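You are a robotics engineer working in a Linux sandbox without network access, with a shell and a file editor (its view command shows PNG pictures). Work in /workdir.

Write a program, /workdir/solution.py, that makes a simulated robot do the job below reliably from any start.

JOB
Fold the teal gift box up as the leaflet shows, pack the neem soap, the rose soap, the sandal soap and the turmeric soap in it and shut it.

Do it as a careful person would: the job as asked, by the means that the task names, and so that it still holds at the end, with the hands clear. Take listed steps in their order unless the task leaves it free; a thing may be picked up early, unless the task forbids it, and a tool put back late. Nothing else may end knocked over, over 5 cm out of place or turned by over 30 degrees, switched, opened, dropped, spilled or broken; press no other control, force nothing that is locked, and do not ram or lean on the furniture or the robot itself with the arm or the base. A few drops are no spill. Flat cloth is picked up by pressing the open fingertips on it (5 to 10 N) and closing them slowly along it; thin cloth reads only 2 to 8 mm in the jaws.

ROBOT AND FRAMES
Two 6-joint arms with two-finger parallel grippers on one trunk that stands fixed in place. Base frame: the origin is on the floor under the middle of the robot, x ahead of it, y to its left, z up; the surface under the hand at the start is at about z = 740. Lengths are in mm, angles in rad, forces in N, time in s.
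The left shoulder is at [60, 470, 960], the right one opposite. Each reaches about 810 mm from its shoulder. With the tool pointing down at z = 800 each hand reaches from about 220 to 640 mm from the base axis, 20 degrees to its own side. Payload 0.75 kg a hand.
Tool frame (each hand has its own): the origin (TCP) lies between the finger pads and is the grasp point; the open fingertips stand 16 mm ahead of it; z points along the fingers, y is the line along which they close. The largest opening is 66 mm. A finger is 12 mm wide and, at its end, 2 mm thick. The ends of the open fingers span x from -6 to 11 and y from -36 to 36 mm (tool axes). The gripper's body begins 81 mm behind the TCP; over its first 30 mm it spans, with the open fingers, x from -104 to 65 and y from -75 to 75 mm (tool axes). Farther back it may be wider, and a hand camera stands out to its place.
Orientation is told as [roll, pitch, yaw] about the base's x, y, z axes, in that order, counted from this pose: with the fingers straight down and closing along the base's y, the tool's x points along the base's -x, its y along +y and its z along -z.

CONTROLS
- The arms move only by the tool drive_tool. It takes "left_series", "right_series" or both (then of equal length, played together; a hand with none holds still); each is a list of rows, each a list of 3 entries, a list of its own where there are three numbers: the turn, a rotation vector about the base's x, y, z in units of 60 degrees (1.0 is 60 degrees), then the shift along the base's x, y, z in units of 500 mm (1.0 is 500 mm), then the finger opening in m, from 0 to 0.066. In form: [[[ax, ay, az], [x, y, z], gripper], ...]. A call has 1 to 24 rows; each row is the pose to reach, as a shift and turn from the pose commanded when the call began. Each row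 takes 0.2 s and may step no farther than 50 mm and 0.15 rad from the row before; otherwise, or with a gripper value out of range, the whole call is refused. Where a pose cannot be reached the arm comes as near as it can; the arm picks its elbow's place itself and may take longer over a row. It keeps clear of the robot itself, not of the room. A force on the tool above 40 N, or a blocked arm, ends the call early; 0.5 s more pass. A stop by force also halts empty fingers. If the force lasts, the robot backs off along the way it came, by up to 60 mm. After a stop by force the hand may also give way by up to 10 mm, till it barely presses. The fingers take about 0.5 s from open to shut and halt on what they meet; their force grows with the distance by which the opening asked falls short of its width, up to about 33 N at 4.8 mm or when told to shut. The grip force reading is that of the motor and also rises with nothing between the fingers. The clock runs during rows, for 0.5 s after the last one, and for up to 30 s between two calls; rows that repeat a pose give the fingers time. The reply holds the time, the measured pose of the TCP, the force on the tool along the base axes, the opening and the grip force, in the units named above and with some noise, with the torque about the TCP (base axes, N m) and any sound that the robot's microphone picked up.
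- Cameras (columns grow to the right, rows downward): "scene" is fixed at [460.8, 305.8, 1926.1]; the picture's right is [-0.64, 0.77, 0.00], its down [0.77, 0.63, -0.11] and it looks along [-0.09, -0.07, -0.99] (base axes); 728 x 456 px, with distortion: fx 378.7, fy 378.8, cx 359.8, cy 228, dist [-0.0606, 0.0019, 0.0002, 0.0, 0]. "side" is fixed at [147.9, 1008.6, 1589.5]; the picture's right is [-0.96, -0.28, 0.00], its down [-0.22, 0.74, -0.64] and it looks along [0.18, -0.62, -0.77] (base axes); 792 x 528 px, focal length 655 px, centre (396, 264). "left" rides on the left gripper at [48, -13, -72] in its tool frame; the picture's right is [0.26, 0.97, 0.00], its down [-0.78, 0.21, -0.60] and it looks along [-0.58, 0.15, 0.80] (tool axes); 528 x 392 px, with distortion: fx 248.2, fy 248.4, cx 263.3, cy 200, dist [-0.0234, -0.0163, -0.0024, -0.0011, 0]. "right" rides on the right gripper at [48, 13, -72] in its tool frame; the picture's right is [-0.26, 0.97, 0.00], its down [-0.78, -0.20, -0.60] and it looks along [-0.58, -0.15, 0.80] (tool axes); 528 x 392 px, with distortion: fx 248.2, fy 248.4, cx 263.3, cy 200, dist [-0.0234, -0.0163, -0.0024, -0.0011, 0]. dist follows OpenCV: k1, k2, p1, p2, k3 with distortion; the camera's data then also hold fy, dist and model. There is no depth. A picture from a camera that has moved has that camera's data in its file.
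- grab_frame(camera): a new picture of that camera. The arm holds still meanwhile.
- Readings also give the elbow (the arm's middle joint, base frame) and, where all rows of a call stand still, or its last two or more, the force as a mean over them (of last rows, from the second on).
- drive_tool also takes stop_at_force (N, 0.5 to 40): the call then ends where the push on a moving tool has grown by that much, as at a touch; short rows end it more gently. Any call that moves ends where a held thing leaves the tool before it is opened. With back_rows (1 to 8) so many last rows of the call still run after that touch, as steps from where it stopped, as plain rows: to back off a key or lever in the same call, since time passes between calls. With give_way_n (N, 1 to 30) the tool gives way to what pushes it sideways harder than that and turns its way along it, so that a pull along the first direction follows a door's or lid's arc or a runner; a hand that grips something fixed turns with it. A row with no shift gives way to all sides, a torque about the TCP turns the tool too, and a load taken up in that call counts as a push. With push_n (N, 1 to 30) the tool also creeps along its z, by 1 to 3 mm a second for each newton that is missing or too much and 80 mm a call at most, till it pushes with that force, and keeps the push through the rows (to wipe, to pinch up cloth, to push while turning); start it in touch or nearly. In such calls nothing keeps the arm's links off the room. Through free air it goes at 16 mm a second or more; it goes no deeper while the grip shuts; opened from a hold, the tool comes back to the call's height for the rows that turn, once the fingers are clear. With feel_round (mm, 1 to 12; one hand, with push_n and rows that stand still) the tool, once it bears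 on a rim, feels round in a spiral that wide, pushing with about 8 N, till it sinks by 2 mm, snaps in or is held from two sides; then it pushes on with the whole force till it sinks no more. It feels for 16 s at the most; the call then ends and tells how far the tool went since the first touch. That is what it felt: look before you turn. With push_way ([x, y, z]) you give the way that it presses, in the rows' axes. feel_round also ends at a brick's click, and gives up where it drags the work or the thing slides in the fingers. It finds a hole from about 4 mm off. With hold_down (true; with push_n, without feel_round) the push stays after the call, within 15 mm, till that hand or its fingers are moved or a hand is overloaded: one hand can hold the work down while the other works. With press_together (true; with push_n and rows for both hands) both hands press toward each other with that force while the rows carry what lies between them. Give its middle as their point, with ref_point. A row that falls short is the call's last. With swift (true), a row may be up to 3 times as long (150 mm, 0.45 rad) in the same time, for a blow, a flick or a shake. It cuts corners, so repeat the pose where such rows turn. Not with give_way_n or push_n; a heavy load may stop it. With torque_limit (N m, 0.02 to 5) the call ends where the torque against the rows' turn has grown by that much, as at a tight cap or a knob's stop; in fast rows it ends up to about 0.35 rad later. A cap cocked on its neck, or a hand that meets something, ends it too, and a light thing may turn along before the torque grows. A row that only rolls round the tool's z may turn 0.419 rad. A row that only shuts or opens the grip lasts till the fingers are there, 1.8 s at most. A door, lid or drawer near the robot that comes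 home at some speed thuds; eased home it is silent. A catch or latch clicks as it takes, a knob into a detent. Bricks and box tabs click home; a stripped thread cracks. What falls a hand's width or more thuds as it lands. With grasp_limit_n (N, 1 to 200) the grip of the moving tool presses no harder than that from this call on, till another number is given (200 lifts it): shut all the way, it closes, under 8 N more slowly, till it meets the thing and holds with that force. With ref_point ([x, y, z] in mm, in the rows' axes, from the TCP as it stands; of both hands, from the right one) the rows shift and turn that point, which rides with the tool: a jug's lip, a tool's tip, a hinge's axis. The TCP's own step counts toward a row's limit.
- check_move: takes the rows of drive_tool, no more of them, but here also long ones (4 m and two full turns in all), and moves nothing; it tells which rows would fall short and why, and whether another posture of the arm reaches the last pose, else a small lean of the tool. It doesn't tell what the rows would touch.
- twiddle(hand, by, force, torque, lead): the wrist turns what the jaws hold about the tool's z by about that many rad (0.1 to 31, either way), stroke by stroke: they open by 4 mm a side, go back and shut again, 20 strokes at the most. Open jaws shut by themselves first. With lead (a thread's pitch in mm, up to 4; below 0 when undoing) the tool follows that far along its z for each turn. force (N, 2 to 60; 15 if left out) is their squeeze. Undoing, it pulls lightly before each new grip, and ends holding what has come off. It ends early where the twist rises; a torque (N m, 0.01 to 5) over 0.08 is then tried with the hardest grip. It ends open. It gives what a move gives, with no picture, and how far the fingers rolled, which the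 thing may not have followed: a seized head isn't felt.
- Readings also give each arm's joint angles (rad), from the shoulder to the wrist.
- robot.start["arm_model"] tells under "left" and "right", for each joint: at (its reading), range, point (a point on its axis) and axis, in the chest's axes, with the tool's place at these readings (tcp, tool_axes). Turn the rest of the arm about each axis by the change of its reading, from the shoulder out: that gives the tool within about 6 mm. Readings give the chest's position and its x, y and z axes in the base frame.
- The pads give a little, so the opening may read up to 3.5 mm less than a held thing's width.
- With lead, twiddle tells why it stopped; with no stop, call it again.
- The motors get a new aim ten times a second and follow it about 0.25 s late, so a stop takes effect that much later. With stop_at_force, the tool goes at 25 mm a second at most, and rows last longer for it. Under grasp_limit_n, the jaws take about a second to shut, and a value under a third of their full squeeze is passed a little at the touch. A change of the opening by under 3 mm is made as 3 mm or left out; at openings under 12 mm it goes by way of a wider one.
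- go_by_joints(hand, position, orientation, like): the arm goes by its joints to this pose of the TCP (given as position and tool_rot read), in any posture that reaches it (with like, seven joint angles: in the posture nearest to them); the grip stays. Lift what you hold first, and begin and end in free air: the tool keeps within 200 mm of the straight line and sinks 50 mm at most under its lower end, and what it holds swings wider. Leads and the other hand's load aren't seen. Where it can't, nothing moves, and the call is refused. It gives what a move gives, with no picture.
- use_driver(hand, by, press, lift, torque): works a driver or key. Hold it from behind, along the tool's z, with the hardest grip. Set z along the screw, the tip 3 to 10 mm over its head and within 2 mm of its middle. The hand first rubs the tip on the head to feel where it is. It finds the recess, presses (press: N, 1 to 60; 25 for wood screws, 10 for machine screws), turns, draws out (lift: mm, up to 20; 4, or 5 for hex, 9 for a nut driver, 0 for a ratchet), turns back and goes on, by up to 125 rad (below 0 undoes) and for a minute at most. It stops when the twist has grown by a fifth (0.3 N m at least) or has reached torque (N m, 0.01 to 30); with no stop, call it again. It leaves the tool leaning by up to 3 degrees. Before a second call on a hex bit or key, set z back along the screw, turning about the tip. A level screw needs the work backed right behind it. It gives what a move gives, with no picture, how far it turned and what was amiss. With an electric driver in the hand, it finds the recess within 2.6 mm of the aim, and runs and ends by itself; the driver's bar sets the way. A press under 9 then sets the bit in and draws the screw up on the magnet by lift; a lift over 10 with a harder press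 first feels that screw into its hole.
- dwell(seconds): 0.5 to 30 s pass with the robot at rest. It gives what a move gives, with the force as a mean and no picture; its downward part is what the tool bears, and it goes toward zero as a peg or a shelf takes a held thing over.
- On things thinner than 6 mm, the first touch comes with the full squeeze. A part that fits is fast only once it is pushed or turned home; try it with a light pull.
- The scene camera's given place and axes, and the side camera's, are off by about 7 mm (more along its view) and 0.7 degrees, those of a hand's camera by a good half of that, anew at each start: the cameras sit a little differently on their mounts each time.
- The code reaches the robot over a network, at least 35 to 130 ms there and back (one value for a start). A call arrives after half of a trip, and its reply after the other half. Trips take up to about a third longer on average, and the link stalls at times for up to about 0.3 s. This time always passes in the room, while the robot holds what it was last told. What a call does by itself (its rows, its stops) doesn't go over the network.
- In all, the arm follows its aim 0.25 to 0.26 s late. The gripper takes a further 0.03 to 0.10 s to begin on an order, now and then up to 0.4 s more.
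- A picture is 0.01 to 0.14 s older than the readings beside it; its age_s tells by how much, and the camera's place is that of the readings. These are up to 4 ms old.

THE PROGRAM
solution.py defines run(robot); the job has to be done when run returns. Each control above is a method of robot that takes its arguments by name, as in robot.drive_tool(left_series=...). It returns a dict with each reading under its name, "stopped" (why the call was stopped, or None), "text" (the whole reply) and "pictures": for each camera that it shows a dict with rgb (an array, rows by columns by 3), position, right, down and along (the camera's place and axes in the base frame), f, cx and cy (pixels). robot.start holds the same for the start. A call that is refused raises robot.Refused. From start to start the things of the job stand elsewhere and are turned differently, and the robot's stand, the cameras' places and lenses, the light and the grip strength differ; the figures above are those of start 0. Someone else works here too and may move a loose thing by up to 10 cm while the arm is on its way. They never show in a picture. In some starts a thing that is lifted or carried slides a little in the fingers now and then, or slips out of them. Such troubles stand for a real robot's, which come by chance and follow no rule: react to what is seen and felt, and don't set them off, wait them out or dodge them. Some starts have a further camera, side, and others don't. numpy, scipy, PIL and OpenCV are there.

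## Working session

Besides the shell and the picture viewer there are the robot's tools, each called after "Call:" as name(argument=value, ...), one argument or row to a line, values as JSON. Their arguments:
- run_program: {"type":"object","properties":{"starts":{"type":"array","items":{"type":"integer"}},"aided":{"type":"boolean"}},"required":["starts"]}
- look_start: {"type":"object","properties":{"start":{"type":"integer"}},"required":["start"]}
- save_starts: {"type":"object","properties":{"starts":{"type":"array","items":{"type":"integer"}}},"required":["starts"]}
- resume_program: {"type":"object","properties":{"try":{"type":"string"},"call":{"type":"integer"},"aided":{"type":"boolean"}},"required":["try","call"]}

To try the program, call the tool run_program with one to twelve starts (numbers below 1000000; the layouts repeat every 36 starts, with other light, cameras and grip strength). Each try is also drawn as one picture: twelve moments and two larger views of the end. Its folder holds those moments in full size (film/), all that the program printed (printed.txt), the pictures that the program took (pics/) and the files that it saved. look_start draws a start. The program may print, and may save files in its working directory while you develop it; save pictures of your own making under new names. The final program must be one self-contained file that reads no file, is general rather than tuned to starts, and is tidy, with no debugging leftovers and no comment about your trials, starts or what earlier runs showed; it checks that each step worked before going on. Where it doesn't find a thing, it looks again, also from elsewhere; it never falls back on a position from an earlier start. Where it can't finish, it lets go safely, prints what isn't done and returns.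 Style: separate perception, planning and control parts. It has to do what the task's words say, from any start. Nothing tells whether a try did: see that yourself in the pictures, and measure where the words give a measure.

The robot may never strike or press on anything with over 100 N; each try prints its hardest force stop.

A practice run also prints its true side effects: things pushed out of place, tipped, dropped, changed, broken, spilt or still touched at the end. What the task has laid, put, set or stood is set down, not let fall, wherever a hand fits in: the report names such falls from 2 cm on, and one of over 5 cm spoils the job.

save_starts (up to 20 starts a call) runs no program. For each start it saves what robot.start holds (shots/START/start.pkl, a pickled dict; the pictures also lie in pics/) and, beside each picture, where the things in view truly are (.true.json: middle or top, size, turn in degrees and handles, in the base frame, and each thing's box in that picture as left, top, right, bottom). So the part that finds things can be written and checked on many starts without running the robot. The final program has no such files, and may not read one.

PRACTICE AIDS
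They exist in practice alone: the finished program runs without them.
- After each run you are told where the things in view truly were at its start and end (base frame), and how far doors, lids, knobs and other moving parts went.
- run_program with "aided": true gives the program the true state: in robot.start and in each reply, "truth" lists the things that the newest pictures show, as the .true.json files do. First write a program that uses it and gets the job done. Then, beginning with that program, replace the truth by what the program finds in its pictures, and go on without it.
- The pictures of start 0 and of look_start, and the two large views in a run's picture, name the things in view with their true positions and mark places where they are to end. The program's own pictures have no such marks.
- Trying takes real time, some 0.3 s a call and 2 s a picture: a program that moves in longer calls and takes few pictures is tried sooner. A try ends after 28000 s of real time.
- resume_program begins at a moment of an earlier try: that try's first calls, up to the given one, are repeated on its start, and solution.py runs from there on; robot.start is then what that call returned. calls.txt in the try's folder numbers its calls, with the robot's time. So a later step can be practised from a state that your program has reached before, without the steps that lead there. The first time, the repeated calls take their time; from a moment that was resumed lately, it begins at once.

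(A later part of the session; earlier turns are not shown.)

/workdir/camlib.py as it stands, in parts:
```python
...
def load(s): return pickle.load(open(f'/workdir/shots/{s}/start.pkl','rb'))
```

```bash
cd /workdir; ls dev runs
```

```text
dev:
cal.pkl
cal3.pkl
calfit.py
calfit2.py
calfit3.py
carve.py
e10.py
e11.py
e12.py
e2.py
e3.py
e4.py
e5.py
e6.py
e7.py
e8.py
e9.py
fitk.py
fitk2.py
fitk3.py
fitplay.py
flatfit.py
flex.py
hull.npy
kin.py
lay.py
meas.py
mock.py
mosaic.npy
tops.py
x0.py
x1.py
y0.py

runs:
003_start3
004_start10
004_start9
005_start9
006_start9
007_start9
008_start9
009_start9
010_start9
011_start9
012_start9
013_start9
014_start9
015_start9
016_start9
017_start9
018_start9
019_start9
```

```bash
cd /workdir/dev; cat kin.py; cat y0.py; cat e12.py; cat mock.py
```

```text
import numpy as np
from scipy.spatial.transform import Rotation as Rot
R0=np.diag([-1.,1,-1])
T0=np.array([[0,0,1.],[0,1,0],[-1,0,0]])
LU,OFF,LF,LT=305.85,0.1963,300.0,199.7
SH={'left':np.array([60,470,960.]),'right':np.array([60,-470,960.])}
SG={'left':np.array([-1,1,1,-1,1,-1.]),'right':np.ones(6)}
LO=np.array([-3.054,-1.815,0.035,-3.054,-1.8326,-3.054]); HI=np.array([3.054,1.2217,3.1067,3.054,2.199,3.054])
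def rx(a): c,s=np.cos(a),np.sin(a); return np.array([[1,0,0],[0,c,-s],[0,s,c]])
def ry(a): c,s=np.cos(a),np.sin(a); return np.array([[c,0,s],[0,1,0],[-s,0,c]])
def rz(a): c,s=np.cos(a),np.sin(a); return np.array([[c,-s,0],[s,c,0],[0,0,1]])
def joints(r,h): return np.array(r[h+'_joint angles'],float)[[0,1,3,4,5,6]]*SG[h]
def pose(r,h): return np.array(r[h+'_position'],float), Rot.from_euler('xyz',r[h+'_tool_rot']).as_matrix()@R0
def chain(h,q):
    A=rz(q[0]); el=SH[h]+A@ry(q[1]+OFF)@[0,0,LU]
    F=A@ry(q[1]+q[2]-np.pi/2); w=el+F[:,0]*LF
    G=F@rx(q[3]); R=G@ry(q[4])@rx(q[5])@T0
    pts=np.array([SH[h],SH[h],el,w,w,w]); ax=np.array([[0,0,1],A[:,1],A[:,1],F[:,0],G[:,1],R[:,2]])
    return w+R[:,2]*LT,R,pts,ax
def fk(h,q): return chain(h,q)[:2]
def jac(h,q):
    p,R,pts,ax=chain(h,q); return np.vstack([np.cross(ax,p-pts).T,ax.T])
def wrap(a): return (a+np.pi)%(2*np.pi)-np.pi
def ik(h,p,R,near=None):
    w=p-R[:,2]*LT-SH[h]; a=np.arctan2(w[1],w[0]); r=np.hypot(w[0],w[1]); d=np.hypot(r,w[2])
    if d>LU+LF-0.01: return None
    q2=np.arctan2(r,w[2])-np.arccos((LU*LU+d*d-LF*LF)/(2*LU*d))-OFF
    q3=np.pi-np.arccos((LU*LU+LF*LF-d*d)/(2*LU*LF))+OFF
    M=(rz(a)@ry(q2+q3-np.pi/2)).T@R@T0.T
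    q5=np.arccos(np.clip(M[0,0],-1,1)); q4=np.arctan2(M[1,0],-M[2,0]); q6=np.arctan2(M[0,1],M[0,2])
    s=[np.array([a,q2,q3,q4,q5,q6]),np.array([a,q2,q3,wrap(q4+np.pi),-q5,wrap(q6+np.pi)])]
    if near is None: return s[0]
    return min(s,key=lambda q:np.abs(q-near).sum())
def margin(q): return -1 if q is None else min((q-LO).min(),(HI-q).min())
def eul(*e): return Rot.from_euler('xyz',np.radians(e)).as_matrix()@R0
import pickle,os
from collections import namedtuple
np.set_printoptions(linewidth=220,suppress=True,precision=1)
DEAD=np.array([3,16,8,2,4.5,3.5])/1000; SAG=np.array([0,3.2,1.1,8,3,0])/1000; STIFF=np.array([105,245,280,30,80,12.])
CAL={'left':np.array([-0.2,4.6,-10.7,-13.8,-2.5,-27])/1000,'right':np.array([7.3,4.8,-4.3,-32.9,12.7,14])/1000}
BIAS={'left':np.array([0,0,0.5]),'right':np.array([0,0,0.3])}
UP=np.array([0,0,1.]); TIPX,TIPZ=4.5,16.
Way=namedtuple('Way','p R g load',defaults=[None,np.zeros(6)])
def grav(h,q):
    p,R,pts,ax=chain(h,q); g=np.array([0,0,-9.81])
    ms=[(0.8,(pts[1]+pts[2])/2,2),(0.75,(pts[2]+pts[3])/2,3),(1.0,pts[3]+R[:,2]*85,6)]
    return np.array([sum(ax[j]@np.cross((c-pts[j])/1000,m*g) for m,c,k in ms if j<k) for j in range(6)])
def rv(R): return Rot.from_matrix(R).as_rotvec()
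def turn(axis,deg): return Rot.from_rotvec(np.asarray(axis,float)*np.radians(deg)).as_matrix()
def slerp(A,B,t): return Rot.from_rotvec(rv(B@A.T)*t).as_matrix()@A
def unit(v): v=np.asarray(v,float); return v/np.linalg.norm(v)
def sind(a): return np.sin(np.radians(a))
def cosd(a): return np.cos(np.radians(a))
def frame(z,y):
    z=unit(z); y=np.asarray(y,float); y=unit(y-z*(y@z)); return np.array([np.cross(y,z),y,z]).T
def at(P,R,g,y=0.,force=(0,0,0),x=TIPX,z=TIPZ):
    arm=R@[x,y,z]; F=np.array(force,float); return Way(np.asarray(P,float)-arm,R,g,np.r_[F,np.cross(arm/1000,F)])
def shifted(w,d,g=None): return Way(w.p+d,w.R,w.g if g is None else g)
class Arm:
    def __init__(s,G,h): s.G,s.h=G,h; s.fr=np.zeros(6); s.g=min(66,G.r[h+'_width']); s.load=np.zeros(6); s.sync()
    def q(s):
        j=joints(s.G.r,s.h); k=ik(s.h,*pose(s.G.r,s.h),j); return j if k is None or abs(j[4])<0.3 else k
    def world(s,q): p,R=fk(s.h,q+CAL[s.h]); return p+BIAS[s.h],R
    def true(s): return s.world(s.q())
    def aim(s): return Way(*s.world(s.qd),s.g,s.load)
    def w(s): return s.G.r[s.h+'_width']
    def command(s,q,fr,load):
        J=jac(s.h,q); J[:3]/=1000; return q-SAG*grav(s.h,q)+DEAD*fr+J.T@load/STIFF
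    def sync(s): s.qd=s.q(); s.qc=s.command(s.qd,s.fr,s.load)
    def rows(s,ways,step,spin,jaw):
        a=s.aim(); out=[]; q=s.qd; fr=s.fr.copy()
        for b in ways:
            b=Way(*b); b=b._replace(g=a.g) if b.g is None else b
            n=int(max(np.linalg.norm(b.p-a.p)/step,np.linalg.norm(rv(b.R@a.R.T))/spin,abs(b.g-a.g)/jaw,np.linalg.norm((b.load-a.load)[:3])/8))+1
            for k in range(1,n+1):
                t=k/n; qn=ik(s.h,a.p+(b.p-a.p)*t-BIAS[s.h],slerp(a.R,b.R,t),q+CAL[s.h])
                assert margin(qn)>0.02,(s.h,b.p,qn)
                qn=qn-CAL[s.h]; fr=np.clip(fr+(qn-q)/0.0015,-1,1); q=qn
                out.append((q,fr.copy(),a.g+(b.g-a.g)*t,a.load+(b.load-a.load)*t))
            a=b
        return out
    def follow(s,ways,step=30,spin=0.11,jaw=100,free=False,**kw):
        if free: s.sync()
        out=s.rows(ways,step,spin,jaw); G=s.G
        for i in range(0,len(out),24):
            c0=fk(s.h,s.qc); ser=[]
            for q,fr,g,load in out[i:i+24]:
                qc=s.command(q,fr,load); p,R=fk(s.h,qc)
                ser.append([(rv(R@c0[1].T)/(np.pi/3)).tolist(),((p-c0[0])/500).tolist(),float(np.clip(g,0,66))/1000])
            G.r=G.robot.drive_tool(**{s.h+'_series':ser},**kw); G.n+=1
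            s.qc,s.qd,s.fr,s.g,s.load=qc,q,fr,g,load
            t=[l for l in G.r['text'].split('\n') if any(w in l.lower() for w in('click','thud','sound','crack','hear','reach','short'))]
            if t or G.r['stopped']: print('  !!',G.n,G.r['stopped'],t)
            if G.r['stopped']: s.load=np.zeros(6); s.sync(); return False
        return True
    def go(s,w,fix=2,tol=0.7,**kw):
        s.follow([w],free=True,**kw)
        for i in range(fix):
            if np.linalg.norm(s.true()[0]-w.p)<tol: break
            s.follow([w],free=True)
    def jump(s,p,R):
        h=s.h; q=ik(h,np.array(p,float),R); s.G.r=s.G.robot.go_by_joints(hand=h,position=list(map(float,p)),orientation=Rot.from_matrix(R@R0).as_euler('xyz').tolist(),like=np.insert(q*SG[h],2,0).tolist()); s.G.n+=1; s.sync()
class Rig:
    def __init__(s,robot,state=None):
        s.robot=robot; s.r=robot.start; s.n=0; s.L,s.R=Arm(s,'left'),Arm(s,'right'); s.a={}
        if state and os.path.exists('/workdir/runs/'+state+'.pkl') and not hasattr(robot,'put'):
            s.n,l,r=pickle.load(open('/workdir/runs/'+state+'.pkl','rb')); s.L.__dict__.update(l); s.R.__dict__.update(r)
    def keep(s,name): pickle.dump((s.n,*[{k:v for k,v in a.__dict__.items() if k!='G'} for a in(s.L,s.R)]),open(name+'.pkl','wb')); print('KEPT',name,s.n)
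    def wait(s,t): s.r=s.robot.dwell(seconds=t); s.n+=1
    def look(s,cam='scene',use=True):
        r=s.robot.grab_frame(camera=cam); s.n+=1
        s.th={t['name'].replace('teal gift box ','').replace('teal gift ',''):t for t in r['truth']}; s.a.update({n:t['now'] for n,t in s.th.items() if 'now' in t})
        if use and 'box' in s.th: b=s.th['box']; s.c=np.array(b['centre'],float); s.c[2]=740; s.B=rz(np.radians(b['yaw']+90))
    def W(s,*P): return s.c+s.B@np.array(P,float)
    def say(s,tag,arm=None,names=None):
        s.look(use=False); b=s.th.get('box',{})
        o='' if arm is None else f"err {s.B.T@(arm.true()[0]-arm.aim().p)} Fz {s.r[arm.h+'_force'][2]} w {arm.w()}/{arm.g:.0f} grip {s.r[arm.h+'_grip_force']}"
        print(s.n,tag,o,'|',*[int(v) for v in b.get('centre',[])],b.get('yaw'),' '.join(''.join(w[0] for w in n.split())+f'={v:.0f}' for n,v in s.a.items() if (abs(v)>2 if names is None else n in names)))
TH=2.8; E_TIP=2.5
class Flap:
    """one-handed folding of a panel about a hinge that lies on the table; H hinge on table level, n outward"""
    def __init__(s,G,arm,H,n,Lp,sg,lean=0,press=15):
        s.G,s.arm,s.H,s.n,s.Lp,s.sg,s.press=G,arm,H,n,Lp,sg,press; s.ax=np.cross(n,UP); s.R0=turn(n,lean)@frame(-UP,sg*n)
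        s.x=TIPX if lean==0 else TIPX-5.5*np.sign(s.R0[2,0])
    def way(s,d,phi,g,z=0,f=1,cmd=None):
        R=turn(s.ax,phi)@s.R0; w=at(s.H-s.n*(d+E_TIP)+UP*(TH+z),R,g,-s.sg*(g/2+E_TIP),-UP*s.press*f,x=s.x)
        return w if cmd is None else w._replace(g=cmd)
    def lift(s,g0=66,top=45,names=None):
        G,arm=s.G,s.arm; d=g0-3-s.Lp; phi=-np.degrees((TH+0.2)/g0)
        arm.go(s.way(d,phi,g0,45,0),fix=0); arm.go(s.way(d,phi,g0,4,0))
        arm.follow([s.way(d,phi,g0,0,0),s.way(d,phi,g0,-0.5)],step=3); G.say('down',arm,names)
        arm.follow([s.way(d,phi,g0-4,-0.5,cmd=g0-9)],grasp_limit_n=7); G.wait(0.5); G.say('closed',arm,names)
        arm.follow([s.way(d,phi+a,g0-4,-0.5,cmd=g0-12) for a in(0.3,0.6,0.9,1.2,1.5,2,2.5,3,4,5.5)]); G.say('begun',arm,names)
        g1=arm.w()
        if g1<g0-10.5: return s.off()
        d1=g1-s.Lp+1
        def gap(p): e=d1+E_TIP; return e*cosd(p)+np.sqrt((s.Lp-1)**2-(e*sind(p))**2)-E_TIP
        arm.follow([s.way(d,p,gap(p),-0.5,cmd=gap(p)-4) for p in np.linspace(6,top,14)]); G.say('tilted',arm,names)
        s.off()
    def off(s):
        w=s.arm.aim(); g=min(66,s.arm.w()+12)
        s.arm.follow([shifted(w,UP*3,g),shifted(w,UP*12,66),shifted(w,UP*55,66)],step=15)
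    def bend(s,th0,target,top=45,hold=5,names=None):
        G,arm,Lp=s.G,s.arm,s.Lp; d=min(30,61-Lp*cosd(th0)); e=d+E_TIP; s0=Lp*sind(th0)-1.4; ways=[]
        def gap(p,th):
            rel=th-p; edge=e*cosd(p)+Lp*cosd(rel)+1.4*sind(rel)-E_TIP-0.098*(Lp*sind(rel)-e*sind(p))
            return max(edge,(e*sind(th)+1.4-1.4*cosd(th))/sind(rel)-E_TIP) if rel>70 else edge
        for p in np.linspace(0,top,12):
            rel=np.degrees(np.arcsin(min((s0+1.5+e*sind(p))/Lp,sind(75)))); th=min(p+rel,target); ways.append(s.way(d,p,gap(p,th),-0.5))
        if rel>56: ways+=[s.way(d,top,gap(top,t),-0.5) for t in np.linspace(th,target,6)[1:]]
        else: hold=1
        arm.go(s.way(d,0,66,50,0),fix=0); arm.go(s.way(d,0,66,4,0),fix=1); arm.follow([s.way(d,0,66,0,0),s.way(d,0,66,-0.5)],step=3)
        arm.follow(ways[:12],jaw=3.5,grasp_limit_n=12); G.say(f'plan {th:.0f}',arm,names)
        if ways[12:]: arm.follow(ways[12:],jaw=3.5)
        G.wait(hold); G.say('held',arm,names)
        arm.follow([s.way(d,top-5,min(66,arm.g+15),0,0.3),s.way(d,top-20,60,2,0),s.way(d,top-20,66,55,0)],step=20,jaw=12)
def drag(G,arm,goal,yaw,P=(40,0),press=10):
    G.look(); c0,y0=G.c.copy(),np.arctan2(G.B[1,0],G.B[0,0]); c1=np.array([*goal,740.])
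    def way(t,z,f):
        B=rz(y0+(np.radians(yaw)-y0)*t); return at(c0+(c1-c0)*t+B@[*P,TH+z],frame(-UP,B[:,1]),66,0,-UP*press*f)
    arm.go(way(0,50,0),fix=0); arm.go(way(0,4,0),fix=1); arm.follow([way(0,0,0),way(0,-0.5,1)],step=3)
    arm.follow([way(1,-0.5,1)],step=10); G.say('dragged',arm); arm.follow([way(1,3,0),way(1,50,0)])
def fold(G,name,Hb,nb,Lp,target,rest,sg,g0=66,top=45):
    for k in range(4):
        G.look(); a=G.a.get(name,0); print('  ',name,a)
        if a>rest: return
        F=Flap(G,G.L,G.W(*Hb,0),G.B@[*nb,0],Lp,sg)
        if a<10: F.lift(g0,top,names=[name])
        else: F.bend(a,target,top,names=[name])
def run(robot):
    G=Rig(robot); G.L.jump([330,330,950],R0); G.R.jump([330,-400,950],R0)
    drag(G,G.L,(350,165),0)
    fold(G,'left side',(0,101.5),(0,1),48.2,130,70,1)
    fold(G,'right side',(0,-101.5),(0,-1),48.2,130,70,-1)
    G.say('end'); G.keep('sides')
import sys,pickle,json,glob,copy,numpy as np
import kin as K
from scipy.spatial.transform import Rotation as Rot
class Mock:
    class Refused(Exception): pass
    def __init__(s,n):
        s.start=pickle.load(open(f'/workdir/shots/{n}/start.pkl','rb')); th={}
        for f in glob.glob(f'/workdir/shots/{n}/pics/*.true.json'):
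            for t in json.load(open(f))['things']: th[t['name']]=t
        for n in 'left side,right side,left front ear,right front ear,left back ear,right back ear,front wall,wall top,inner wall,back wall,lid,lid flap,left lid wing,right lid wing'.split(','): th.setdefault('teal gift box '+n,{'name':'teal gift box '+n,'now':0.0}); th['teal gift box '+n]['now']=float(sys.argv[2]) if len(sys.argv)>2 else 0.
        if len(sys.argv)>3: th['teal gift box'].update(centre=[float(sys.argv[3]),float(sys.argv[4]),741],yaw=-90.)
        s.start['truth']=list(th.values()); s.r=dict(s.start); s.r['text']=''; s.t=0; s.calls=0
        s.q={h:K.joints(s.r,h) for h in K.SH}
    def put(s,h,q):
        s.q[h]=q; p,R=K.fk(h,q); s.r[h+'_position']=p; s.r[h+'_tool_rot']=Rot.from_matrix(R@K.R0).as_euler('xyz'); s.r[h+'_joint angles']=np.insert(q*K.SG[h],2,0)
    def drive_tool(s,**kw):
        for h in K.SH:
            ser=kw.get(h+'_series')
            if not ser: continue
            assert len(ser)<=24
            p0,R0=K.fk(h,s.q[h]); lp,lR=p0,R0
            for a,d,g in ser:
                p=p0+np.array(d)*500; R=Rot.from_rotvec(np.array(a)*np.pi/3).as_matrix()@R0
                assert np.linalg.norm(p-lp)<50 and Rot.from_matrix(R@lR.T).magnitude()<0.15 and 0<=g<=0.066,(p-lp,Rot.from_matrix(R@lR.T).magnitude(),g)
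                q=K.ik(h,p,R,s.q[h])
                if K.margin(q)<0: print('MOCK out of reach',h,p,q); continue
                s.put(h,q); lp,lR=p,R; s.r[h+'_width']=g*1000
            n=len(ser)
        s.t+=0.5+0.2*n; s.calls+=1; s.r['time']=s.t; return dict(s.r)
    def go_by_joints(s,hand,position,orientation,like):
        s.put(hand,K.ik(hand,np.array(position),Rot.from_euler('xyz',orientation).as_matrix()@K.R0,np.delete(like,2)*K.SG[hand])); return dict(s.r)
    def dwell(s,seconds): s.t+=seconds; return dict(s.r)
    def grab_frame(s,camera): return {k:s.r[k] for k in('pictures','truth','text')}
if __name__=='__main__':
    import runpy,os; os.chdir('/tmp'); m=Mock(int(sys.argv[1])); runpy.run_path('/workdir/solution.py')['run'](m); print('mock ok',m.calls,'calls',round(m.t),'s')
```

View /workdir/start0/pics/000_scene.png

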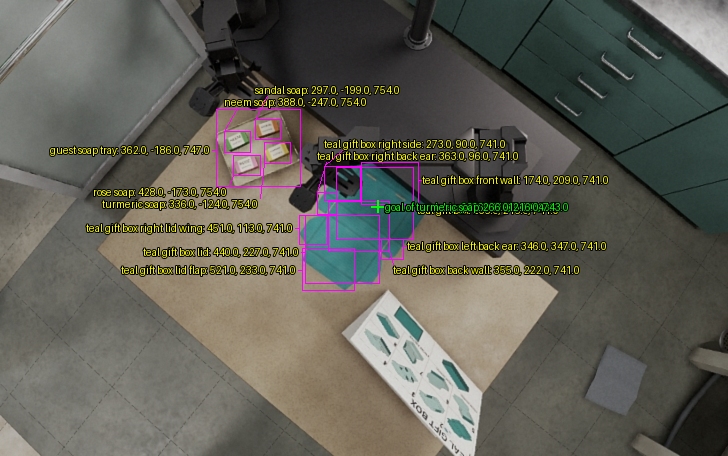

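View /workdir/start0/pics/000_side.png

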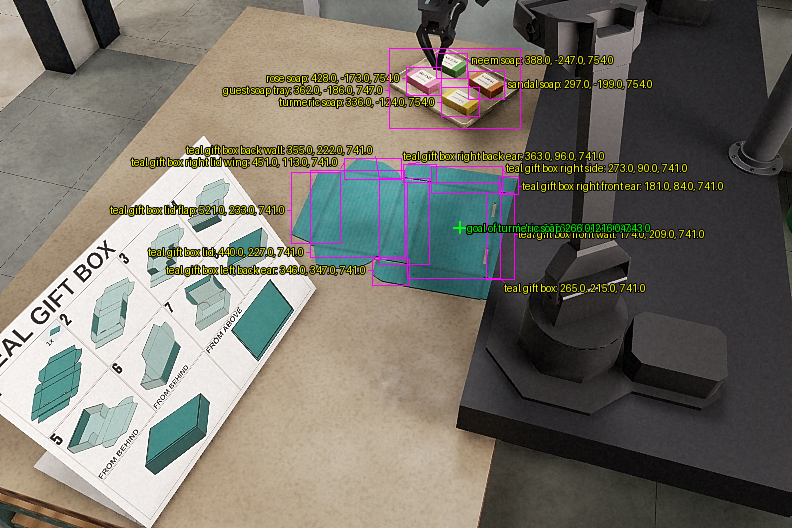

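```bash
cd /workdir; ls runs/019_start9 runs/019_start9/* | head -80; cat runs/019_start9/printed.txt; cat dev/lay.py; cat dev/flatfit.py; cat camlib.py; ls *.png dev/*.png /tmp/*.png 2>/dev/null
```

```text
runs/019_start9/calls.txt
runs/019_start9/film.png
runs/019_start9/printed.txt
runs/019_start9/sides.pkl
runs/019_start9/solution.py

runs/019_start9:
calls.txt
film
film.png
pics
printed.txt
sides.pkl
solution.py

runs/019_start9/film:
00_0s.png
01_14s.png
02_29s.png
03_41s.png
04_60s.png
05_71s.png
06_87s.png
07_97s.png
08_108s.png
09_119s.png
10_134s.png
11_142s.png

runs/019_start9/pics:
000_left.json
000_left.png
000_right.json
000_right.png
000_scene.json
000_scene.png
000_side.json
000_side.png
003_scene.json
003_scene.png
010_scene.json
010_scene.png
012_scene.json
012_scene.png
019_scene.json
019_scene.png
022_scene.json
022_scene.png
024_scene.json
024_scene.png
026_scene.json
026_scene.png
028_scene.json
028_scene.png
034_scene.json
034_scene.png
036_scene.json
036_scene.png
038_scene.json
038_scene.png
045_scene.json
045_scene.png
049_scene.json
049_scene.png
051_scene.json
051_scene.png
058_scene.json
058_scene.png
062_scene.json
062_scene.png
064_scene.json
064_scene.png
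071_scene.json
071_scene.png
074_scene.json
074_scene.png
076_scene.json
076_scene.png
078_scene.json
078_scene.png
9 dragged err [-1.4 -4.4  0.9] Fz 5.1 w 65.4/66 grip 0.0 | 346 149 741 -94.0 
   left side 0.0
17 down err [-2.6  0.5  1.3] Fz 26.6 w 65.7/66 grip 0.0 | 346 151 741 -94.0 ls=0
20 closed err [-2.3  1.   1.3] Fz 24.0 w 60.4/57 grip 8.8 | 346 152 741 -94.0 ls=0
22 begun err [-2.3  0.9  0.8] Fz 21.1 w 60.4/54 grip 7.8 | 346 152 741 -94.0 ls=7
24 tilted err [-2.2  2.9 -0.3] Fz 22.2 w 52.4/50 grip 7.1 | 346 152 741 -94.0 ls=58
   left side 26.4
  !! 30 stopped in row 13 (left hand): the held thing left the tool; the commanded pose is now the measured one []
31 plan 93 err [0. 0. 0.] Fz 2.6 w 42.6/43 grip 1.6 | 344 143 741 -95.0 ls=87
33 held err [0.3 0.2 0.2] Fz 1.1 w 42.2/43 grip 0.5 | 346 129 741 -94.0 ls=64
   left side 44.1
41 plan 120 err [ 3.   1.7 -1.1] Fz 22.0 w 26.2/29 grip 0.1 | 346 126 741 -94.0 ls=119
44 held err [ 2.1  1.7 -1. ] Fz 22.4 w 19.8/22 grip 0.0 | 345 124 741 -94.0 ls=124
   left side 69.6
52 plan 120 err [ 4.   1.  -1.2] Fz 24.3 w 29.3/32 grip 0.1 | 347 117 741 -94.0 ls=121
55 held err [ 4.1  1.2 -0.5] Fz 22.3 w 24.3/25 grip 0.1 | 347 116 741 -94.0 ls=128
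   right side 0.0
63 down err [-1.9  2.2 -0.6] Fz 23.0 w 64.2/66 grip 2.0 | 348 113 741 -94.0 rs=0
66 closed err [-2.   0.5 -0.5] Fz 9.5 w 62.7/57 grip 4.9 | 348 112 741 -94.0 rs=0
68 begun err [-2.1  0.6 -0.5] Fz 11.9 w 62.3/54 grip 6.4 | 348 112 741 -94.0 rs=8
70 tilted err [-2.7  1.  -2.4] Fz 18.8 w 51.3/51 grip 0.1 | 348 112 741 -94.0 rs=0
   right side 0.2
78 down err [ 1.9 -0.5 -0.7] Fz 20.9 w 66.1/66 grip 0.6 | 346 119 741 -93.0 rs=0
81 closed err [ 1.8 -1.9 -0.4] Fz 8.5 w 63.1/57 grip 9.6 | 347 118 741 -93.0 rs=1
83 begun err [ 1.5 -1.2 -0.6] Fz 8.6 w 62.7/54 grip 7.8 | 346 119 741 -93.0 rs=8
85 tilted err [-0.1  0.6 -2.7] Fz 17.9 w 50.2/52 grip 0.0 | 346 120 741 -94.0 rs=0
   right side 0.1
93 down err [-1.  -1.5 -0. ] Fz 18.0 w 66.1/66 grip 0.9 | 344 128 741 -93.0 rs=0
96 closed err [-2.4 -0.9  0.1] Fz 5.6 w 57.8/57 grip 3.6 | 344 130 741 -93.0 rs=1
98 begun err [-2.5 -0.8 -0.6] Fz 6.2 w 54.7/54 grip 3.1 | 344 132 741 -93.0 rs=7
   right side 1.2
106 down err [-1.3  2.9 -0.4] Fz 19.8 w 66.1/66 grip 0.6 | 344 138 741 -94.0 rs=1
109 closed err [-1.3  0.5 -0. ] Fz 4.3 w 63.5/57 grip 4.8 | 344 139 741 -94.0 rs=2
111 begun err [-1.4  2.4 -0.5] Fz 4.9 w 56.2/54 grip 0.1 | 344 140 741 -94.0 rs=2
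113 tilted err [-2.7  3.1 -2.3] Fz 14.2 w 47.9/48 grip 0.1 | 344 143 741 -94.0 rs=1
115 end  | 345 146 742 -94.0 ls=72
KEPT sides 115
import sys; sys.path.insert(0,'..')
import json,glob,numpy as np,pickle
L={}
for s in range(36):
    th={}
    for f in glob.glob(f'/workdir/shots/{s}/pics/*.true.json'):
        for t in json.load(open(f))['things']: th[t['name']]=t
    L[s]=th
if __name__=='__main__':
    for s,th in L.items():
        b=th.get('teal gift box'); t=th.get('guest soap tray')
        st=pickle.load(open(f'/workdir/shots/{s}/start.pkl','rb'))
        print(s,b and (b['centre'][:2],round(b['yaw']+90)),t and (t['centre'][:2],round(t['yaw'])),'side' in st['pictures'])
import sys; sys.path.insert(0,'..')
from kin import *
from camlib import project
import cv2,pickle
from scipy.optimize import least_squares
from scipy.ndimage import map_coordinates
HALF=[(-167,0),(-167,39),(-170.2,41),(-170.2,71),(-167,73),(-167,96.5),(-122,99.3),(-122,104.5),(-122,138),(-104,148),(-64,148),(-64,149.7),(63,149.7),(63,148),(100,148),(118,138),(118,104.5),(120.5,99),(125,112.5),(140,126),(163,137.5),(214,137.5),(229.5,99),(237.5,98.5),(237.5,92),(276.5,81),(276.5,0)]
def teal(rgb):
    f=rgb.astype(np.float32); s=f.sum(2)+30
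    return ((f[...,1]+f[...,2])/2-f[...,0])/s, f.mean(2)
def samples(half,step=5):
    P=np.array(half+[(u,-v) for u,v in half[::-1]],float); pts=[];ns=[]
    for a,b in zip(P,np.roll(P,-1,0)):
        L=np.linalg.norm(b-a)
        if L<8: continue
        n=int(L/step); t=(b-a)/L
        for k in range(n): pts.append(a+(b-a)*(k+.5)/n); ns.append([-t[1],t[0]])
    return np.array(pts),np.array(ns)
def moved(cam,x):
    R=Rot.from_rotvec(x[3:]/1000).as_matrix(); c=dict(cam); c['position']=np.array(cam['position'])+x[:3]
    for k in('right','down','along'): c[k]=R@np.array(cam[k])
    return c
def fit(cam,c,yaw,half=HALF,x=None):
    T,V=teal(cam['rgb']); pts,ns=samples(half); Rz=rz(yaw)
    W=np.c_[pts,np.zeros(len(pts))]@Rz.T+[c[0],c[1],0]; N=np.c_[ns,np.zeros(len(pts))]@Rz.T
    face=((np.array(cam['position'])-W)*N).sum(1)>0
    W[:,2]=np.where(face,740.3,742.8)
    x=np.zeros(6) if x is None else x
    for rng in [30,22,14,8,5,3,3]:
        cm=moved(cam,x); uv=project(cm,W); n=project(cm,W+N*0.5)-uv
        t=project(cm,W+np.cross(N,[0,0,1])*0.5)-uv; t/=np.linalg.norm(t,axis=1)[:,None]
        n2=np.c_[-t[:,1],t[:,0]]; n2*=np.sign((n2*n).sum(1))[:,None]
        s=np.arange(-rng-3,rng+3.1,0.5); Q=uv[:,None]+s[None,:,None]*n2[:,None]
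        pr=map_coordinates(T,[Q[...,1],Q[...,0]],order=1,cval=np.nan); pv=map_coordinates(V,[Q[...,1],Q[...,0]],order=1,cval=0)
        g=np.nan_to_num(pr[:,4:-8]-pr[:,8:-4]); g*=(pr[:,:-12]>0.09)&(pr[:,12:]<-0.02)&(pv[:,12:]>70)
        k=g.argmax(1); i=np.arange(len(k)); ok=g[i,k]>0.08
        lo=pr[i,k+12]; hi=pr[i,k]; fr=np.array([np.clip((pr[j,k[j]:k[j]+13]-lo[j])/(hi[j]-lo[j]+1e-9),0,1).sum() for j in i])
        d=s[k]+(fr-0.5)*0.5; tg=uv+d[:,None]*n2
        if ok.sum()<30: return None
        f=lambda y: np.r_[((project(moved(cam,y),W[ok])-tg[ok])*n2[ok]).sum(1),y[:3]/50,y[3:]/300]
        r=least_squares(f,x,loss='cauchy',f_scale=max(0.4,rng/6)); x=r.x
    g=np.abs(r.fun[:-6])<0.8
    return x,np.median(np.abs(r.fun[:-6])),ok.sum(),(W[ok][g],tg[ok][g],n2[ok][g])
def boxpose(truth):
    th={t['name']:t for t in truth}; b=th['teal gift box']; return np.array(b['centre'],float),np.radians(b['yaw']+90)
if __name__=='__main__':
    us=np.arange(290,-190,-0.33); vs=np.arange(160,-160,-0.33); U,Vv=np.meshgrid(us,vs,indexing='ij'); acc=0;wt=0
    for run in ['004_start9','004_start10']:
        D=pickle.load(open(f'../runs/{run}/log.pkl','rb')); c,yaw=boxpose(D['truth'])
        for e in D['log']:
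            if 'pic' not in e: continue
            o=fit(e['pic'],c,yaw)
            if o is None or o[1]>1.0 or o[2]<90: continue
            cm=moved(e['pic'],o[0]); W=np.stack([U,Vv,np.zeros_like(U)],-1)@rz(yaw).T+[c[0],c[1],742.5]
            uv=project(cm,W).astype(np.float32); im=cv2.remap(cm['rgb'],uv[...,0],uv[...,1],cv2.INTER_CUBIC).astype(np.float32)
            ok=cv2.erode((cm['rgb'].max(2)>75).astype(np.uint8),np.ones((1,1))); ok=cv2.morphologyEx(ok,cv2.MORPH_CLOSE,np.ones((7,7))); ok=cv2.erode(ok,np.ones((9,9)))
            d=np.linalg.norm(W-cm['position'],axis=-1); dep=(W-cm['position'])@cm['along']
            w=cv2.remap(ok,uv[...,0],uv[...,1],cv2.INTER_NEAREST)*(dep>0.55*d)*(200/d)**6*((cm['position'][2]-742)/d)**4
            acc=acc+im*w[...,None]; wt=wt+w
    im=(acc/(wt[...,None]+1e-9)).clip(0,255).astype(np.uint8); np.save('mosaic.npy',im)
    im=im[...,::-1].copy()
    for u in range(-180,290,20): y=int((290-u)/0.33); cv2.line(im,(0,y),(12,y),(0,0,255),1); cv2.putText(im,str(u),(14,y+4),0,0.4,(0,0,255))
    for v in range(-140,150,20): x=int((160-v)/0.33); cv2.line(im,(x,0),(x,12),(0,0,255),1); cv2.putText(im,str(v),(x-10,24),0,0.4,(0,0,255))
    for u,v in HALF:
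        for s in(1,-1): cv2.circle(im,(int((160-s*v)/0.33),int((290-u)/0.33)),2,(0,0,255),-1)
    cv2.imwrite('../pics/m.png',im)
import numpy as np, cv2, json, pickle
def project(cam,P):
    P=np.asarray(P,float); d=P-np.asarray(cam['position'],float)
    z=d@np.asarray(cam['along']); x=(d@np.asarray(cam['right']))/z; y=(d@np.asarray(cam['down']))/z
    k=cam.get('dist')
    if k is not None:
        k1,k2,p1,p2,k3=k; r2=x*x+y*y; g=1+k1*r2+k2*r2*r2+k3*r2**3
        x,y=x*g+2*p1*x*y+p2*(r2+2*x*x), y*g+p1*(r2+2*y*y)+2*p2*x*y
    return np.stack([cam['f']*x+cam['cx'],cam.get('fy',cam['f'])*y+cam['cy']],-1)
def topview(cam,x0,x1,y0,y1,z,res=1.0):
    xs=np.arange(x1,x0,-res); ys=np.arange(y1,y0,-res)
    X,Y=np.meshgrid(xs,ys,indexing='ij')
    uv=project(cam,np.stack([X,Y,np.full_like(X,z)],-1)).astype(np.float32)
    return cv2.remap(cam['rgb'],uv[...,0],uv[...,1],cv2.INTER_CUBIC)
def load(s): return pickle.load(open(f'/workdir/shots/{s}/start.pkl','rb'))
```

```bash
cd /workdir; ls pics; cat shots/9/pics/000_side.true.json | python3 -c "
import json,sys
d=json.load(sys.stdin)
print({k:v for k,v in d.items() if k!='things'})
for t in d['things']: print(t)"; python3 dev/lay.py; cat runs/019_start9/calls.txt | tail -5
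```

```text
l0.png
l3.png
m.png
m_scene0.png
m_scene1.png
m_scene2.png
m_side0.png
m_side1.png
m_side2.png
t.png
top.png
{'time_s': 0.0}
{'name': 'teal gift box', 'centre': [342.0, 49.0, 741.0], 'size': [203.0, 133.0, 3.0], 'yaw': -95.0, 'tilt': 0, 'foot_top_z': [740.0, 743.0], 'box': [409, 221, 527, 291]}
{'name': 'neem soap', 'centre': [480.0, -239.0, 754.0], 'size': [70.0, 40.0, 21.0], 'yaw': -100.0, 'tilt': 0, 'foot_top_z': [744.0, 765.0], 'box': [427, 164, 459, 186]}
{'name': 'teal gift box inside', 'top': [344.0, 49.0, 743.0], 'size': [176.0, 96.0], 'yaw': -95.0}
{'name': 'rose soap', 'centre': [399.0, -220.0, 754.0], 'size': [70.0, 40.0, 21.0], 'yaw': -105.0, 'tilt': 0, 'foot_top_z': [744.0, 765.0], 'box': [462, 172, 496, 195]}
{'name': 'sandal soap', 'centre': [457.0, -340.0, 754.0], 'size': [70.0, 40.0, 21.0], 'yaw': -107.0, 'tilt': 0, 'foot_top_z': [744.0, 765.0], 'box': [451, 150, 483, 171]}
{'name': 'turmeric soap', 'centre': [375.0, -321.0, 754.0], 'size': [70.0, 40.0, 21.0], 'yaw': -101.0, 'tilt': 0, 'foot_top_z': [744.0, 765.0], 'box': [487, 157, 518, 179]}
{'name': 'teal gift box back wall', 'centre': [433.0, 41.0, 741.0], 'moves': 'turns', 'axis': [-0.09, -1.0, 0.0], 'pivot': [408.0, 43.0, 741.0], 'now': 0.0, 'shut_open': [90.0, 0.0], 'box': [381, 216, 455, 272]}
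{'name': 'guest soap tray', 'centre': [428.0, -280.0, 747.0], 'size': [190.0, 220.0, 14.0], 'yaw': 167.0, 'tilt': 0, 'foot_top_z': [740.0, 754.0], 'box': [408, 149, 535, 204]}
{'name': 'teal gift box right side', 'centre': [331.0, -76.0, 741.0], 'moves': 'turns', 'axis': [-1.0, 0.09, 0.0], 'pivot': [333.0, -52.0, 741.0], 'now': 0.0, 'shut_open': [90.0, 0.0], 'box': [457, 212, 534, 235]}
{'name': 'teal gift box front wall', 'centre': [252.0, 56.0, 741.0], 'moves': 'turns', 'axis': [0.09, 1.0, 0.0], 'pivot': [276.0, 54.0, 741.0], 'now': -0.0, 'shut_open': [90.0, 0.0], 'box': [489, 235, 556, 298]}
{'name': 'teal gift box right back ear', 'centre': [421.0, -84.0, 741.0], 'handles': [[442.0, -82.0, 741.0]], 'moves': 'turns', 'axis': [-0.09, -1.0, 0.0], 'pivot': [394.0, -82.0, 741.0], 'now': 0.0, 'shut_open': [90.0, 0.0], 'box': [430, 209, 466, 221]}
{'name': 'teal gift box wall top', 'centre': [224.0, 59.0, 741.0], 'moves': 'turns', 'axis': [0.09, 1.0, 0.0], 'pivot': [228.0, 59.0, 741.0], 'now': -0.0, 'shut_open': [90.0, 0.0], 'box': [522, 241, 558, 298]}
{'name': 'teal gift box right front ear', 'centre': [239.0, -68.0, 741.0], 'handles': [[217.0, -62.0, 741.0]], 'moves': 'turns', 'axis': [0.09, 1.0, 0.0], 'pivot': [268.0, -72.0, 741.0], 'now': -0.0, 'shut_open': [90.0, 0.0], 'box': [527, 225, 565, 242]}
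{'name': 'teal gift box left side', 'centre': [353.0, 174.0, 741.0], 'moves': 'turns', 'axis': [1.0, -0.09, 0.0], 'pivot': [351.0, 150.0, 741.0], 'now': -0.0, 'shut_open': [90.0, 0.0], 'box': [397, 272, 488, 306]}
{'name': 'teal gift box inner wall', 'centre': [198.0, 61.0, 741.0], 'handles': [[182.0, 62.0, 741.0]], 'moves': 'turns', 'axis': [0.09, 1.0, 0.0], 'pivot': [221.0, 59.0, 741.0], 'now': 0.0, 'shut_open': [90.0, 0.0], 'box': [526, 242, 570, 303]}
{'name': 'teal gift box lid', 'centre': [518.0, 34.0, 741.0], 'moves': 'turns', 'axis': [-0.09, -1.0, 0.0], 'pivot': [456.0, 39.0, 741.0], 'now': 0.0, 'shut_open': [90.0, 0.0], 'box': [317, 206, 430, 265]}
0 ([265.0, 215.0], 4) ([362.0, -186.0], 62) True
1 ([298.0, 138.0], 2) ([437.0, -183.0], -20) True
2 ([301.0, 260.0], -17) ([447.0, -33.0], -90) True
3 ([389.0, 271.0], 3) None True
4 ([370.0, 152.0], 20) None True
5 ([331.0, 87.0], 12) ([460.0, -211.0], 77) True
6 ([270.0, 233.0], 0) ([382.0, -133.0], -39) True
7 ([345.0, 65.0], 11) ([429.0, -233.0], -84) True
8 ([321.0, 195.0], -6) ([355.0, -153.0], 154) True
9 ([342.0, 49.0], -5) ([428.0, -280.0], 167) True
10 ([274.0, 34.0], 7) None True
11 ([308.0, 143.0], -11) None True
12 ([326.0, 158.0], 19) None True
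13 ([273.0, 226.0], 20) ([405.0, -55.0], -39) True
14 ([406.0, 202.0], 0) ([414.0, -99.0], -171) True
15 ([318.0, 172.0], 6) ([464.0, -211.0], -124) True
16 ([285.0, 234.0], 15) None True
17 ([325.0, 98.0], 0) ([446.0, -199.0], -146) True
18 ([291.0, 197.0], 2) ([399.0, -121.0], -46) True
19 ([275.0, 112.0], -30) None True
20 ([309.0, 156.0], 7) ([364.0, -203.0], -137) True
21 ([366.0, 105.0], 7) ([427.0, -243.0], -115) True
22 ([402.0, 149.0], 9) ([524.0, -159.0], 28) True
23 ([417.0, 279.0], 0) ([500.0, -74.0], 136) True
24 ([373.0, 129.0], 4) ([526.0, -161.0], 48) True
25 ([324.0, 86.0], 4) ([373.0, -306.0], 19) True
26 ([366.0, 149.0], -7) ([373.0, -230.0], 91) True
27 ([310.0, 192.0], 5) ([413.0, -131.0], 22) True
28 ([349.0, 144.0], -5) None True
29 ([362.0, 219.0], -7) ([461.0, -124.0], -61) True
30 ([356.0, 162.0], 14) ([381.0, -198.0], -135) True
31 ([266.0, 201.0], 7) ([351.0, -97.0], 98) True
32 ([270.0, 199.0], 0) ([375.0, -104.0], -135) True
33 ([409.0, 319.0], 4) None True
34 ([290.0, 170.0], -11) ([462.0, -126.0], 81) True
35 ([292.0, 153.0], 16) None True
111 136.8 s grab_frame
112 140.2 s drive_tool
113 140.2 s grab_frame
114 142.0 s drive_tool
115 142.1 s grab_frame
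```

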